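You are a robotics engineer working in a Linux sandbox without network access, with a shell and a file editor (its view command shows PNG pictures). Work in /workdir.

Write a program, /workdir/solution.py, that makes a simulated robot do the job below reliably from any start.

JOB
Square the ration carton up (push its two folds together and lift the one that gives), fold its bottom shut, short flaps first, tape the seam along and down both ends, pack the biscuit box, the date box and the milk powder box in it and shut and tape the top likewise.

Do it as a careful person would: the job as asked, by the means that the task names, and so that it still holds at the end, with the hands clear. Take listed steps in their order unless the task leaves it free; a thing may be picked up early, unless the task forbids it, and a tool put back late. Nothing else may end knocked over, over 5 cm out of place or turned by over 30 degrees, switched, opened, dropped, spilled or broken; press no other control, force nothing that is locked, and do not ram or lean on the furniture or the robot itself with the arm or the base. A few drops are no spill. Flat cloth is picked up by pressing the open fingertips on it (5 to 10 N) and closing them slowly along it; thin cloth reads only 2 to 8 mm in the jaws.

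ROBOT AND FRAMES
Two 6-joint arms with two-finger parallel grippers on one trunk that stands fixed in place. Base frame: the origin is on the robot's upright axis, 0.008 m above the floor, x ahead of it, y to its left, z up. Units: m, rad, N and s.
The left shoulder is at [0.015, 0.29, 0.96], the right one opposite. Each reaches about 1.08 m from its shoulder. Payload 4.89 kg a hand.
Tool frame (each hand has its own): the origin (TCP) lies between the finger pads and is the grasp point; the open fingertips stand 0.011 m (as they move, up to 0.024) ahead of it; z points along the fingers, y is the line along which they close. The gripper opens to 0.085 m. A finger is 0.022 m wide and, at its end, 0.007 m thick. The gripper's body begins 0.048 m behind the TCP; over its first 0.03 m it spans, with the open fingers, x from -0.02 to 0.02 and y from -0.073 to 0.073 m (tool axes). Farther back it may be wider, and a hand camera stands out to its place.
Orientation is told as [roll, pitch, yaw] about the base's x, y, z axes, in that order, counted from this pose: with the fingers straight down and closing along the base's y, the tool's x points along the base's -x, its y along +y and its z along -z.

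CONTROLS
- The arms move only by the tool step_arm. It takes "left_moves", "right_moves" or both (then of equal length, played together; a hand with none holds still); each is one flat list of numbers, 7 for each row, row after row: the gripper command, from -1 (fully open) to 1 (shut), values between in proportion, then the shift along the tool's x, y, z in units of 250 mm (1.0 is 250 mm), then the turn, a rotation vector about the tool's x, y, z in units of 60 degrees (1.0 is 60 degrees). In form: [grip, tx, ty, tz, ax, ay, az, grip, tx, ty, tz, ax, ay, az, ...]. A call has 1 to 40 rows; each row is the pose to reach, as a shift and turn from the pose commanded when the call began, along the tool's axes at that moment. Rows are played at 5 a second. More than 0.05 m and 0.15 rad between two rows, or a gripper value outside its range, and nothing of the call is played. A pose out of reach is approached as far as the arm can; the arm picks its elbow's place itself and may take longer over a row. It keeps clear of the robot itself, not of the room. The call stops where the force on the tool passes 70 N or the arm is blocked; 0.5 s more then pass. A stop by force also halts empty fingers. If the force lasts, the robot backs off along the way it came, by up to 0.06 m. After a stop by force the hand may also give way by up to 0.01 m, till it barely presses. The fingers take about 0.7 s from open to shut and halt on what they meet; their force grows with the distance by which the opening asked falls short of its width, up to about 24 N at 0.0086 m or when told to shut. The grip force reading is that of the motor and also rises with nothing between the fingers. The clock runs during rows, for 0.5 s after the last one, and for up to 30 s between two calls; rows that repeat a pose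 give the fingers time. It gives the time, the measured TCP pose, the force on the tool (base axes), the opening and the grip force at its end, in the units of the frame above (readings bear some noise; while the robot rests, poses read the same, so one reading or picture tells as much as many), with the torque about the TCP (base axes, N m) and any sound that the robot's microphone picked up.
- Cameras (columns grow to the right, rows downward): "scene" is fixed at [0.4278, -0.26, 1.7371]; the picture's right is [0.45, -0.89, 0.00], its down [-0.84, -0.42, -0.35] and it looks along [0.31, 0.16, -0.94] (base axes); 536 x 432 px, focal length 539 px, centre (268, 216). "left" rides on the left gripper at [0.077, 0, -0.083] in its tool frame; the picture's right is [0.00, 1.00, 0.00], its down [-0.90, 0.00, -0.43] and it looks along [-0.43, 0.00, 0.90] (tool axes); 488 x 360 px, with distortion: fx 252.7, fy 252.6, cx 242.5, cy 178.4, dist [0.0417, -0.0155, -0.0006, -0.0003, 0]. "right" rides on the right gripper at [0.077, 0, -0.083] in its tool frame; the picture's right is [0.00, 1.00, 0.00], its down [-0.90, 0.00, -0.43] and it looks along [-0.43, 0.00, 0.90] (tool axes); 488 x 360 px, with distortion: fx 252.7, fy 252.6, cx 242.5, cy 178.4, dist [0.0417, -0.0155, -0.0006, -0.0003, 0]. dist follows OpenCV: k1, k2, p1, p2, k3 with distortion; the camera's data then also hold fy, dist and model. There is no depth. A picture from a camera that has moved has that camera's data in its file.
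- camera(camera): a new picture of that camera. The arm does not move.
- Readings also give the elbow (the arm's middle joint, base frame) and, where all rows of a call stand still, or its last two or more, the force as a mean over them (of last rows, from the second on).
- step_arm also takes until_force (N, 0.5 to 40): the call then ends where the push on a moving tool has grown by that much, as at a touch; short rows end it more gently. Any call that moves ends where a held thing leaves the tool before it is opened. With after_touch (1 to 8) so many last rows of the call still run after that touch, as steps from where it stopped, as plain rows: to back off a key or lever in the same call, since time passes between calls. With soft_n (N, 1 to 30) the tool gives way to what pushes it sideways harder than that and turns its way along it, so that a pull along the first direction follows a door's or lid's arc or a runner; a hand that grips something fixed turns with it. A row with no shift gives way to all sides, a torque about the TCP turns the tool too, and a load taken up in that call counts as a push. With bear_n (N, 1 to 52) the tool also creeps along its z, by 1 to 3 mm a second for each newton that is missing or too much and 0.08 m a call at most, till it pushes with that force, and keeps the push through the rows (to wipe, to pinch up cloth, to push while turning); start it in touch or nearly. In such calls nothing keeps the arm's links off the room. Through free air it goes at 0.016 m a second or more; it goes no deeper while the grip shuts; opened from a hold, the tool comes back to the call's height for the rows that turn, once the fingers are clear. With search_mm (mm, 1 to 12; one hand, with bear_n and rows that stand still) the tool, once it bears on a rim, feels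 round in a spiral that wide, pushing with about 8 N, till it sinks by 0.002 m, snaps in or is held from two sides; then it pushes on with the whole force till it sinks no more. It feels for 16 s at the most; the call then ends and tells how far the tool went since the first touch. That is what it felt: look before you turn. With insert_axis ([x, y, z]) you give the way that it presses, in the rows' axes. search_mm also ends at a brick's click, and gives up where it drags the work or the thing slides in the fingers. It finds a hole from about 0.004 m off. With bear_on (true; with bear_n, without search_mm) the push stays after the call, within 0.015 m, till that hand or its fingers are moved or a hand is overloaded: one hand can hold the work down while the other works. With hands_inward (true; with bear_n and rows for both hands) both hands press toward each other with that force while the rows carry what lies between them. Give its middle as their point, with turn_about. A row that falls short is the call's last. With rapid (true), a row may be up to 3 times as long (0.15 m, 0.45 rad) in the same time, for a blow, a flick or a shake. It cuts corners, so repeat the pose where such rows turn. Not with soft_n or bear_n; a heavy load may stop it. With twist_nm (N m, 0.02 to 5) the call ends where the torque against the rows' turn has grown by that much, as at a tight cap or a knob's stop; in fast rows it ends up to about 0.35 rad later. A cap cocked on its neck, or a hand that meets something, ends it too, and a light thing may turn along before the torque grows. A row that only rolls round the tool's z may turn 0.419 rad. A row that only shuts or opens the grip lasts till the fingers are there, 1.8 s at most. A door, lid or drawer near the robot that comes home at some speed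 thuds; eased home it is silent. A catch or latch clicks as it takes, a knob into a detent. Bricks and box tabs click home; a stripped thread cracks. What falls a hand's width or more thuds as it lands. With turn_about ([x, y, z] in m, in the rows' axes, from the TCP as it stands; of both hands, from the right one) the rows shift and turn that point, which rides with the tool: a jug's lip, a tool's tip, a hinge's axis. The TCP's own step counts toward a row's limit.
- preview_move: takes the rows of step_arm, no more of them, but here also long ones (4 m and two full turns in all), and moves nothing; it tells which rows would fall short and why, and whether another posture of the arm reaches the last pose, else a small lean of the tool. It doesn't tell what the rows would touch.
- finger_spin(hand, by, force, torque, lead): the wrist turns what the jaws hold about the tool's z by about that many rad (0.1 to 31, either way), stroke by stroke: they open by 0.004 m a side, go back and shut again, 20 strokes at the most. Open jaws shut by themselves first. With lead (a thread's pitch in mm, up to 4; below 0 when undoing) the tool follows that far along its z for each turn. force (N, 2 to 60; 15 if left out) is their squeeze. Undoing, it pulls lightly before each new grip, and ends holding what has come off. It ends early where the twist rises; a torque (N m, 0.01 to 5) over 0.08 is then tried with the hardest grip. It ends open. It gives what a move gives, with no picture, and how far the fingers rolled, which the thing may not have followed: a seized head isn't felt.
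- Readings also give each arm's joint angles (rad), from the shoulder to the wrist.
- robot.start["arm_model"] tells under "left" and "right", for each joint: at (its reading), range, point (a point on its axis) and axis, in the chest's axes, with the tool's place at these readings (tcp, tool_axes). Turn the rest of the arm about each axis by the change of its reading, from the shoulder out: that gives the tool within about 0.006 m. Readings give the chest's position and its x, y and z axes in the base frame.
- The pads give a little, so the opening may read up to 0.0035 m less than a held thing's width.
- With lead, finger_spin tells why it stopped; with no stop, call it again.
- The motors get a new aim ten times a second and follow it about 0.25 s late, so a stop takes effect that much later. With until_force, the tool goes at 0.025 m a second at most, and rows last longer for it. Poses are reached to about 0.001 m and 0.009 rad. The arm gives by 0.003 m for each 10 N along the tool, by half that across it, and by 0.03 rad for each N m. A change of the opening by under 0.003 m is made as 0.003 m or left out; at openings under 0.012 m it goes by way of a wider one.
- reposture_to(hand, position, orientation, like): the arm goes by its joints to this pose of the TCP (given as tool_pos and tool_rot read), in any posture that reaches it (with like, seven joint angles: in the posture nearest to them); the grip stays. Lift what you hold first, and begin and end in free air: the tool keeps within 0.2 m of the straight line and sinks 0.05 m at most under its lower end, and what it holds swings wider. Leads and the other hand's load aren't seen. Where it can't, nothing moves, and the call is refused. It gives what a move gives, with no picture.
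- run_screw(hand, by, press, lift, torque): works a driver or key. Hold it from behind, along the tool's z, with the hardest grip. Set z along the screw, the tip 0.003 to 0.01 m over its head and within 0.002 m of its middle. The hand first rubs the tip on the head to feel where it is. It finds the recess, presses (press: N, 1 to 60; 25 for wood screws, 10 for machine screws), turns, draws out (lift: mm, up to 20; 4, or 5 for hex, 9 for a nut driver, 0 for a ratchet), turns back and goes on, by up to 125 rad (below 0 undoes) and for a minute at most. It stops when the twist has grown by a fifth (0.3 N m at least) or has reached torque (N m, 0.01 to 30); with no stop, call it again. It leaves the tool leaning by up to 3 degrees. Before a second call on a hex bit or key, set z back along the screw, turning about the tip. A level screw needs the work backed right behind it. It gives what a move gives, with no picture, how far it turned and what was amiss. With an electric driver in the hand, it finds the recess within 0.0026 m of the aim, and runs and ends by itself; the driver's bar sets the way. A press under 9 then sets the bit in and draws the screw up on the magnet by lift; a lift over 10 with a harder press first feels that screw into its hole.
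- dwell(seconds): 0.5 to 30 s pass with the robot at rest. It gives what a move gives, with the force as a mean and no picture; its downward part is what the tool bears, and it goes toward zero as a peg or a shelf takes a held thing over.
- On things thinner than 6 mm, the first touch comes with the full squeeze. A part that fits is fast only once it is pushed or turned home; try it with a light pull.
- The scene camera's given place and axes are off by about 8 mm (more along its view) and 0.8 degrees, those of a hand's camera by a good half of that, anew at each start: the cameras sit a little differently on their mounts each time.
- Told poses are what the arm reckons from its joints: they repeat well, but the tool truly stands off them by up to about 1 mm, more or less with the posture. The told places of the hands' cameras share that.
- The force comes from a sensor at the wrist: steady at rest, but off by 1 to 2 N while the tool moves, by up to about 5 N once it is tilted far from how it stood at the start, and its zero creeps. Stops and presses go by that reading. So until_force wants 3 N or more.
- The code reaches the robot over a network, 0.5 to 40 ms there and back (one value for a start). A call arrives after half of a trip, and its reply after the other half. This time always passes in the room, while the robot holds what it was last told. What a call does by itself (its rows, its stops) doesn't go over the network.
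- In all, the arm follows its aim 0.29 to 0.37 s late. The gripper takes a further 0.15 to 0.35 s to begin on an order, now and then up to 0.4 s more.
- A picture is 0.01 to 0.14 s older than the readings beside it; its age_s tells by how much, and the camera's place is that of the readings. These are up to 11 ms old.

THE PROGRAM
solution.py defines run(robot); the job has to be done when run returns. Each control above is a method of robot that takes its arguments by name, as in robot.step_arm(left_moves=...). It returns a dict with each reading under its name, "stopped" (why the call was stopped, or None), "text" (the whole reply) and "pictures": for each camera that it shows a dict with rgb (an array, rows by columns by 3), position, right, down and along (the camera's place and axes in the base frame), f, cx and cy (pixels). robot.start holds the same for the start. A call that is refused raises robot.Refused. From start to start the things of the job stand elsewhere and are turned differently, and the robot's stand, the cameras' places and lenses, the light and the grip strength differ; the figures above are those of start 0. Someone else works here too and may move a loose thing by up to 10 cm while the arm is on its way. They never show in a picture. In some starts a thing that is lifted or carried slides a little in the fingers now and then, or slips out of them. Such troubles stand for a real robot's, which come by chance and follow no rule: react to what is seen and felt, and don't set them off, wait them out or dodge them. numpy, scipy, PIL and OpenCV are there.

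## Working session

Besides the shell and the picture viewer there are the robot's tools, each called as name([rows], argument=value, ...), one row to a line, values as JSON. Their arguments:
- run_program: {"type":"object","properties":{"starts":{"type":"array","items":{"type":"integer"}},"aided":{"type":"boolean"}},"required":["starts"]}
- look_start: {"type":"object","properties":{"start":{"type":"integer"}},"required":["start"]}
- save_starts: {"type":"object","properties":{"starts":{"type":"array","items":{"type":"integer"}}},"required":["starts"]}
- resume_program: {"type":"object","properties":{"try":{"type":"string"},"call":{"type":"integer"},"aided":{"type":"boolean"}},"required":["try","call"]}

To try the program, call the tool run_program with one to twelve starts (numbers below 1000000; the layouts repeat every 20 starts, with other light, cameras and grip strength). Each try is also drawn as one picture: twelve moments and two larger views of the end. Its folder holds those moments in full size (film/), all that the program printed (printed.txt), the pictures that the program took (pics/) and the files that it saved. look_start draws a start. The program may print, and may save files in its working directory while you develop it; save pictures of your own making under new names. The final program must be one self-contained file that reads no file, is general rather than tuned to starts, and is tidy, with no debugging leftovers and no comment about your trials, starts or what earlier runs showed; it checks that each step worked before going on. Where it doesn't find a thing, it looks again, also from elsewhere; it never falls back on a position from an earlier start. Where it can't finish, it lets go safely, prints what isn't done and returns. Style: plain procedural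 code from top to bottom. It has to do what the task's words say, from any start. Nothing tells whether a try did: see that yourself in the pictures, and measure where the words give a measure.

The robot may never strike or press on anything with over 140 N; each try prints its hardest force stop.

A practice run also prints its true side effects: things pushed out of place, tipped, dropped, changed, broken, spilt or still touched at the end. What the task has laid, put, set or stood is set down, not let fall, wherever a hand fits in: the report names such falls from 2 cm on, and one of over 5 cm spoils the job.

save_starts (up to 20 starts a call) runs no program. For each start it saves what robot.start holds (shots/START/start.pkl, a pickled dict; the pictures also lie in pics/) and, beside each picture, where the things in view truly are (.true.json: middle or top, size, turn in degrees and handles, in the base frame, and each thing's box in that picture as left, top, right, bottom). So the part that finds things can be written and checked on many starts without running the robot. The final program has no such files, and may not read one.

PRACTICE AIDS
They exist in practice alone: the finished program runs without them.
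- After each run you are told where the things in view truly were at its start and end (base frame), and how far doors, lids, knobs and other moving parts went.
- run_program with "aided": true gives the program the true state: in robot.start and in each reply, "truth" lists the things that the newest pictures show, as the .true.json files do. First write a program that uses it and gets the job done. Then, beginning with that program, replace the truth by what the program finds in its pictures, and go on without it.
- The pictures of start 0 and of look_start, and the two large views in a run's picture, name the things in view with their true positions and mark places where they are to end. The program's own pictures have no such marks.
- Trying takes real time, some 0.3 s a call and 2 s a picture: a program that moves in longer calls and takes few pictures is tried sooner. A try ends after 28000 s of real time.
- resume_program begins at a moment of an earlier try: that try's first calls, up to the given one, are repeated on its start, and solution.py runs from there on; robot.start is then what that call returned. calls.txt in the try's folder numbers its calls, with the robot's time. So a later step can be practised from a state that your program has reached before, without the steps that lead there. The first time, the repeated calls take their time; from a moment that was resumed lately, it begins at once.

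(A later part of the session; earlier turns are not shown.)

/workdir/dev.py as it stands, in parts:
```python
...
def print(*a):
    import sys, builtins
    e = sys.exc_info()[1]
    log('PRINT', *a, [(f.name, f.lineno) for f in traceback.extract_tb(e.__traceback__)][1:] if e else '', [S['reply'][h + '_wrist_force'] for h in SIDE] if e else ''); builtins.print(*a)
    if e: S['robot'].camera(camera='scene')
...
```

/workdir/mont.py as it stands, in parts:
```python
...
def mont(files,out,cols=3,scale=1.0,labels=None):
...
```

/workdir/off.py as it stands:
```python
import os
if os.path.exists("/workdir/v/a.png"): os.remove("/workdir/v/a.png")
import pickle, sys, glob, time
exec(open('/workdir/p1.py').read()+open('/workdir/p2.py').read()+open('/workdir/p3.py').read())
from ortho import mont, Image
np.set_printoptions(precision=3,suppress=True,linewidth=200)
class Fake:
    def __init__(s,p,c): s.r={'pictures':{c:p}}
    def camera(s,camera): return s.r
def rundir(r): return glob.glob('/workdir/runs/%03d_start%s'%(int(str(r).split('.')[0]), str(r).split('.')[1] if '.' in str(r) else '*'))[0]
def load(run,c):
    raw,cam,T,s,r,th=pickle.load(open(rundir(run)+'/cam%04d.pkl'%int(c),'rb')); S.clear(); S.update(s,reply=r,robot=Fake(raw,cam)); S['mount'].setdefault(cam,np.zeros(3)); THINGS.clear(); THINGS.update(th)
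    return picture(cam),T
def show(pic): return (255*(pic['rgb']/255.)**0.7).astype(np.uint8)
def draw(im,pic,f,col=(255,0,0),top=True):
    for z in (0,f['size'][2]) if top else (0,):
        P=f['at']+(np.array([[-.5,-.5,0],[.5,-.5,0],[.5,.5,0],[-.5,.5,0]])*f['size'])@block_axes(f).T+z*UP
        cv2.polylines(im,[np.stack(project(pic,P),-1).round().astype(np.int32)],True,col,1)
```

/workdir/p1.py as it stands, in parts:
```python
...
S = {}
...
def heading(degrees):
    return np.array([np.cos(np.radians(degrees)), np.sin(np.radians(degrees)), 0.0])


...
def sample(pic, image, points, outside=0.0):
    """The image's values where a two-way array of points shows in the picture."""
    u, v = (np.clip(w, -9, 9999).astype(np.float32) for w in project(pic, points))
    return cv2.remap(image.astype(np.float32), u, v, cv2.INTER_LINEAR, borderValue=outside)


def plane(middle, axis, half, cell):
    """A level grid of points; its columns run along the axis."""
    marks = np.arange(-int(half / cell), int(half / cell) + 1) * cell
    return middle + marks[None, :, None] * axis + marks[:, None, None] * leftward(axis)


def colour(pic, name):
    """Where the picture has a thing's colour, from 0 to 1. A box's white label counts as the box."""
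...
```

View /workdir/v/a.png

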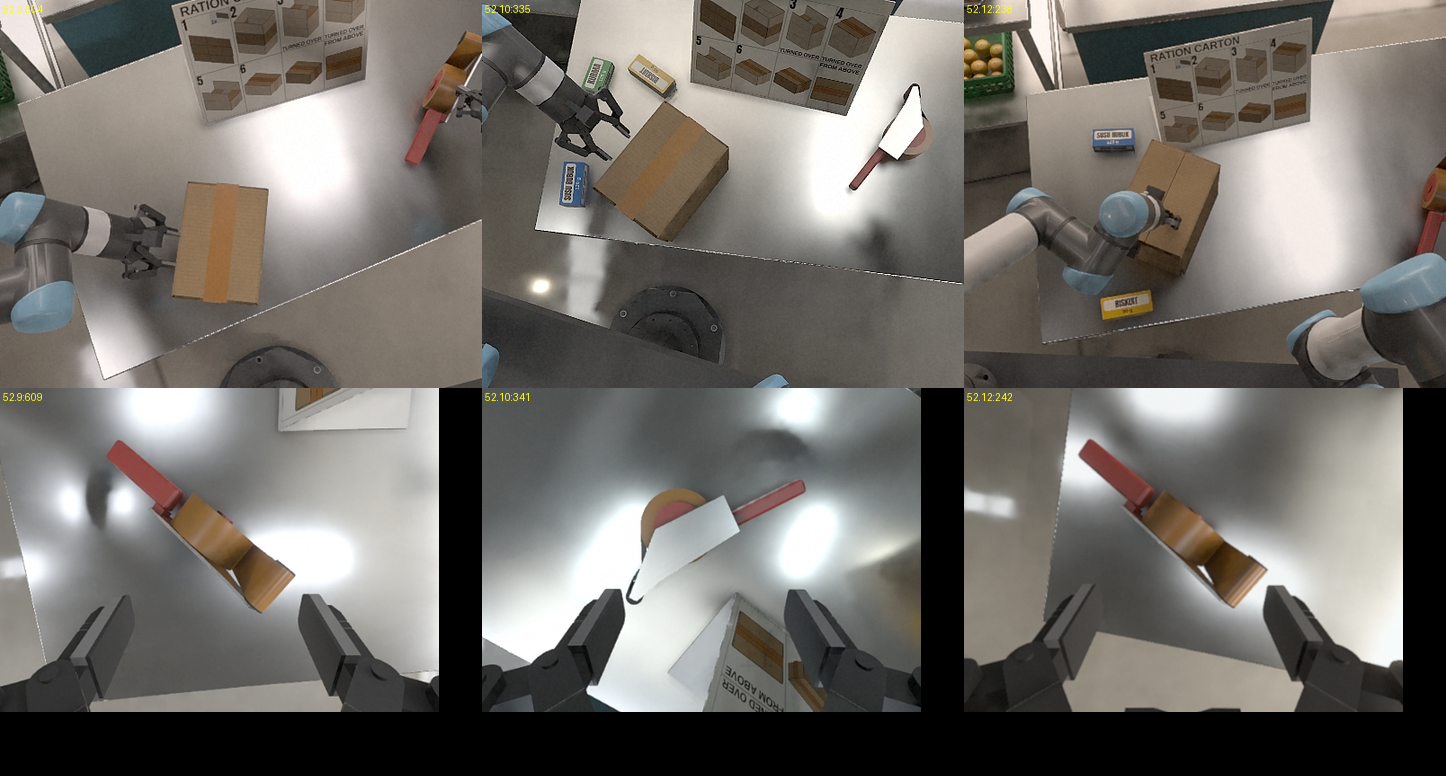

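```bash
cd /workdir && grep -n -B6 -A4 "tape gun slipped" runs/052_start9/log.txt | cut -c1-200; grep -B5 -A1 "tape gun slipped" runs/052_start12/log.txt runs/052_start13/log.txt runs/049_start7/log.txt | cut -c1-200; sed -n '598,606p' runs/052_start9/calls.txt | cut -c1-200; grep -h "slipped" runs/0[45]*/log.txt | cut -c1-150; cat probe.py | head -30
```

```text
252- 597 press right 5.7/6 went 0.0 calls 0 [0.311 0.137 0.938]
253- 598 press right 5.8/6 went 0.0 calls 0 [0.312 0.137 0.926]
254- 599 taped (0.124, -0.03) (0.124, -0.053) 55 48 hold 46 0.002 calls 11
255- 600    ['heard: snap'] [-2.4, 0.7, -4.8]
256- 603 STOP stopped in row 14 (right hand): the held thing left the tool; the commanded pose is now the measured one
257- 603    ['heard: thud'] [-0.1, -0.4, 2.9]
258: 603 PRINT Trying again, since the tape gun slipped out of the fingers [('tape_seam', 1295), ('put_gun_back', 1017), ('go', 374), ('play', 275)] [[0.3, -2.1, 1.7], [-0.1, -0.4, 2.9]]
259- 605 grip {'right': 0.012} [(0.012, 0.1)]
260- 609 see tape gun None  
261- 611 see tape gun None  
262- 613 see tape gun [ 0.767 -0.515] 143 h0.058 fit 0.40  
runs/052_start12/log.txt- 230 see tape gun [ 0.596 -0.679] 24 h0.058 fit 0.83 ERR [3. 1.] mm 1.0 deg 
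runs/052_start12/log.txt- 232 see tape gun [ 0.596 -0.679] 23 h0.058 fit 0.57 ERR [3. 1.] mm 0.4 deg 
runs/052_start12/log.txt- 235 grip {'right': 0.0} [(0.0226, 19.4)]
runs/052_start12/log.txt- 237 STOP stopped in row 9 (right hand): the held thing left the tool; the commanded pose is now the measured one
runs/052_start12/log.txt- 237    ['heard: thud'] [1.7, 0.0, 1.0]
runs/052_start12/log.txt: 237 PRINT Trying again, since the tape gun slipped out of the fingers [('tape_seam', 1272), ('go', 374), ('play', 275)] [[-2.2, -0.1, 7.8], [1.7, 0.0, 1.0]]
runs/052_start12/log.txt- 239 grip {'right': 0.012} [(0.0121, 0.1)]
--
runs/052_start13/log.txt- 487 === step 17 tape_seam t=1202
runs/052_start13/log.txt- 489 see tape gun [ 0.414 -0.657] 23 h0.058 fit 0.83 ERR [3. 1.] mm 1.2 deg 
runs/052_start13/log.txt- 491 see tape gun [ 0.414 -0.658] 23 h0.058 fit 0.58 ERR [2. 0.] mm 0.8 deg 
runs/052_start13/log.txt- 494 grip {'right': 0.0} [(0.0221, 27.5)]
runs/052_start13/log.txt- 495 STOP stopped in row 6 (right hand): the held thing left the tool; the commanded pose is now the measured one
runs/052_start13/log.txt: 495 PRINT Trying again, since the tape gun slipped out of the fingers [('tape_seam', 1267), ('pick_gun', 1011), ('nudge', 293), ('move', 288), ('play', 275)] [[-1.3, 2.0, 6.0
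runs/052_start13/log.txt- 497 grip {'right': 0.012} [(0.012, 0.1)]
--
runs/049_start7/log.txt- 264 grip {'right': 0.055} [(0.0547, 0.0)]
runs/049_start7/log.txt- 270 see tape gun [ 0.489 -0.474] -7 h0.058 fit 0.80 ERR [2. 0.] mm 0.9 deg 
runs/049_start7/log.txt- 273 see tape gun [ 0.488 -0.475] -7 h0.058 fit 0.83 ERR [ 1. -1.] mm 0.9 deg 
runs/049_start7/log.txt- 276 grip {'right': 0.0} [(0.0221, 36.2)]
runs/049_start7/log.txt- 278 STOP stopped in row 7 (right hand): the held thing left the tool; the commanded pose is now the measured one
runs/049_start7/log.txt: 278 PRINT Trying again, since the tape gun slipped out of the fingers [('tape_seam', 1250), ('go', 372), ('play', 274)] [[-1.6, 0.0, 5.8], [-0.6, -0.5, 0.8]]
runs/049_start7/log.txt- 280 grip {'right': 0.012} [(0.012, 0.2)]
598 1372.5 s step_arm
599 1374.0 s step_arm
600 1379.7 s step_arm
601 1382.0 s step_arm
602 1391.9 s step_arm
603 1395.1 s step_arm
604 1395.1 s camera
605 1396.4 s step_arm
606 1405.2 s step_arm
  38 PRINT Trying again, since the biscuit box slipped out of the fingers [('park_box', 890), ('set_box_down', 871), ('go', 362), ('play', 264)] [[-0.
 363 PRINT Trying again, since the biscuit box slipped out of the fingers [('pack', 1205), ('set_box_down', 871), ('go', 362), ('play', 264)] [[-0.1, 
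 433 PRINT Trying again, since the milk powder box slipped out of the fingers [('pack', 1264), ('set_box_down', 908), ('go', 364), ('play', 266)] [[-0
 278 PRINT Trying again, since the tape gun slipped out of the fingers [('tape_seam', 1250), ('go', 372), ('play', 274)] [[-1.6, 0.0, 5.8], [-0.6, -0.
 538 PRINT Trying again, since the biscuit box slipped out of the fingers [('pack', 1298), ('set_box_down', 932), ('go', 372), ('play', 274)] [[0.1, 0
 595 PRINT Trying again, since the milk powder box slipped out of the fingers [('pack', 1298), ('set_box_down', 932), ('go', 372), ('play', 274)] [[0.
 423 PRINT Trying again, since the date box slipped out of the fingers [('pack', 1308), ('set_box_down', 932), ('go', 372), ('play', 274)] [[0.1, 0.9,
 334 PRINT Trying again, since the tape gun slipped out of the fingers [('tape_seam', 1295), ('put_gun_back', 1017), ('go', 374), ('play', 275)] [[1.4
 237 PRINT Trying again, since the tape gun slipped out of the fingers [('tape_seam', 1272), ('go', 374), ('play', 275)] [[-2.2, -0.1, 7.8], [1.7, 0.0
 495 PRINT Trying again, since the tape gun slipped out of the fingers [('tape_seam', 1267), ('pick_gun', 1011), ('nudge', 293), ('move', 288), ('play
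 425 PRINT Trying again, since the date box slipped out of the fingers [('pack', 1322), ('set_box_down', 939), ('go', 374), ('play', 275)] [[0.2, 0.0,
 603 PRINT Trying again, since the tape gun slipped out of the fingers [('tape_seam', 1295), ('put_gun_back', 1017), ('go', 374), ('play', 275)] [[0.3

import pickle
def run(robot):
    S.update(robot=robot, reply=robot.start, table=0.74, heard=collections.Counter(), cast={}, zero={}, slant=48,
             mount=dict.fromkeys(['scene', *SIDE], np.zeros(3)), opening=dict.fromkeys(SIDE, 0.085), load=dict.fromkeys(SIDE))
    S.update({hand: measured(hand) for hand in SIDE})
    move({hand: home(hand) for hand in SIDE})
    for h in SIDE:
        t = heading(180)
        go(h, (np.array([0.42, -0.6 * SIDE[h], 1.15]), frame(lean(t, 100), -leftward(t))))
    cv2.imwrite('back.png', np.hstack([picture(h)['rgb'][..., ::-1] for h in ('right', 'left')]))
```

```bash
cd /workdir && python3 - <<'E'
from off import *
for r,c in (('52.9',609),('52.10',341),('52.12',242),('52.12',230)):
    p,T=load(r,c); print(r,S['table'])
    for k,v in T.items():
        if 'gun' in k or 'tape' in k or 'roll' in k: print('  ',v)
E
for d in runs/04[4-9]* runs/05*; do echo $d $(grep -c "slipped" $d/log.txt) $(grep '=== step' $d/log.txt | head -1 | cut -c1-20) $(grep '=== step' $d/log.txt | tail -1); done
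```

```text
52.9 0.7352
   {'name': 'red tape gun', 'centre': [0.774, -0.525, 0.785], 'size': [0.307, 0.125, 0.058], 'yaw': -36.0, 'tilt': 90, 'foot_top_z': [0.672, 0.899], 'handles': [[0.698, -0.47, 0.768]]}
52.10 0.7303
   {'name': 'red tape gun', 'centre': [0.796, -0.458, 0.759], 'size': [0.307, 0.125, 0.058], 'yaw': -21.0, 'tilt': 175, 'foot_top_z': [0.718, 0.801], 'handles': [[0.716, -0.408, 0.753]]}
52.12 0.7465999999999999
   {'name': 'red tape gun', 'centre': [0.569, -0.691, 0.797], 'size': [0.307, 0.125, 0.058], 'yaw': -15.0, 'tilt': 90, 'foot_top_z': [0.684, 0.911], 'handles': [[0.479, -0.666, 0.78]]}
52.12 0.7465999999999999
   {'name': 'red tape gun', 'centre': [0.594, -0.681, 0.777], 'size': [0.307, 0.125, 0.058], 'yaw': 23.0, 'tilt': 0, 'foot_top_z': [0.748, 0.806], 'handles': [[0.515, -0.734, 0.777]]}
runs/044_start11 0 0 === step 0 surv 215 === step 9 tape_seam t=609
runs/044_start13 0 0 === step 0 surv 38 === step 6 square_up t=103
runs/044_start7 0 0 === step 0 surv 196 === step 9 tape_seam t=533
runs/045_start0
runs/046_start7 0 196 === step 9 tape 196 === step 9 tape_seam t=533
runs/047_start7 0 196 === step 9 tape 196 === step 9 tape_seam t=533
runs/048_start11 0 215 === step 9 tape 486 === step 17 tape_seam t=1184
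runs/049_start7 3 196 === step 9 tape 575 === step 15 pack t=1240
runs/050_start1 0 0 === step 0 surv 188 === step 8 shut_flaps t=510
runs/050_start2 1 0 === step 0 surv 503 === step 17 tape_seam t=1175
runs/050_start3 0 0 === step 0 surv 462 === step 17 tape_seam t=1102
runs/050_start4 0 0 === step 0 surv 486 === step 17 tape_seam t=1179
runs/050_start6 0 0 === step 0 surv 516 === step 17 tape_seam t=1300
runs/050_start8 0 0 === step 0 surv 181 === step 8 shut_flaps t=483
runs/051_start1
runs/051_start2
runs/051_start8
runs/052_start10 1 0 === step 0 surv 216 === step 9 tape_seam t=557
runs/052_start12 1 0 === step 0 surv 227 === step 9 tape_seam t=569
runs/052_start13 1 0 === step 0 surv 487 === step 17 tape_seam t=1202
runs/052_start14 1 0 === step 0 surv 511 === step 17 tape_seam t=1164
runs/052_start15 0 0 === step 0 surv 485 === step 17 tape_seam t=1147
runs/052_start9 1 0 === step 0 surv 494 === step 17 tape_seam t=1218grep: runs/045_start0/log.txt: No such file or directory
grep: runs/045_start0/log.txt: No such file or directory
grep: runs/045_start0/log.txt: No such file or directory
grep: runs/051_start1/log.txt: No such file or directory
grep: runs/051_start1/log.txt: No such file or directory
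grep: runs/051_start1/log.txt: No such file or directory
grep: runs/051_start2/log.txt: No such file or directory
grep: runs/051_start2/log.txt: No such file or directory
grep: runs/051_start2/log.txt: No such file or directory
grep: runs/051_start8/log.txt: No such file or directory
grep: runs/051_start8/log.txt: No such file or directory
grep: runs/051_start8/log.txt: No such file or directory
```

```bash
cd /workdir && cat > t24.py <<'E'
from off import *
ims=[]
for r,c in (('52.9',609),('52.10',341),('52.12',230),('52.9',613)):
    pic,T=load(r,c)
    t=T.get('red tape gun') or {'centre':[0.774,-0.525,0.785],'yaw':-36}
    yaw={'52.10':-21-20}.get(r,t['yaw'])
    P=plane(np.array([*t['centre'][:2],S['table']+0.04]),heading(yaw),0.2,0.001)[100:300][::-1]
    ims+=[Image.fromarray(sample(pic,show(pic),P).astype(np.uint8)),Image.fromarray((255*sample(pic,colour(pic,'tape gun'),P)).astype(np.uint8)),Image.fromarray((255*sample(pic,colour(pic,'carton'),P)).astype(np.uint8))]
mont(ims,'v/a.png',3,1.0,['']*len(ims))
E
python3 t24.py; cat ed.py; cat fk.sh; wc -l fake.py
```

```text
def sub(f,*pairs):
    s=open('/workdir/'+f).read()
    for a,b in zip(pairs[::2],pairs[1::2]):
        assert s.count(a)==1,(s.count(a),a)
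        s=s.replace(a,b)
    open('/workdir/'+f,'w').write(s)
def fn(f,name,new):
    s=open('/workdir/'+f).read(); a=s.index('def '+name+'(')
    b=s.find('\n\n\n',a); b=len(s)-1 if b<0 else b
    s=s[:a]+new.strip('\n')+s[b:] if new.strip() else s[:a]+s[b+3:]
    open('/workdir/'+f,'w').write(s)
#!/bin/bash
cd /workdir; export OMP_NUM_THREADS=1; A=(); B=(); i=0
for a in "$@"; do if ((i++ % 2)); then B+=($a); else A+=($a); fi; done
python3 fake.py ${A[@]} > /tmp/a.txt 2>&1 & python3 fake.py ${B[@]} > /tmp/b.txt 2>&1; wait; cat /tmp/a.txt /tmp/b.txt | cut -c1-220
88 fake.py
```

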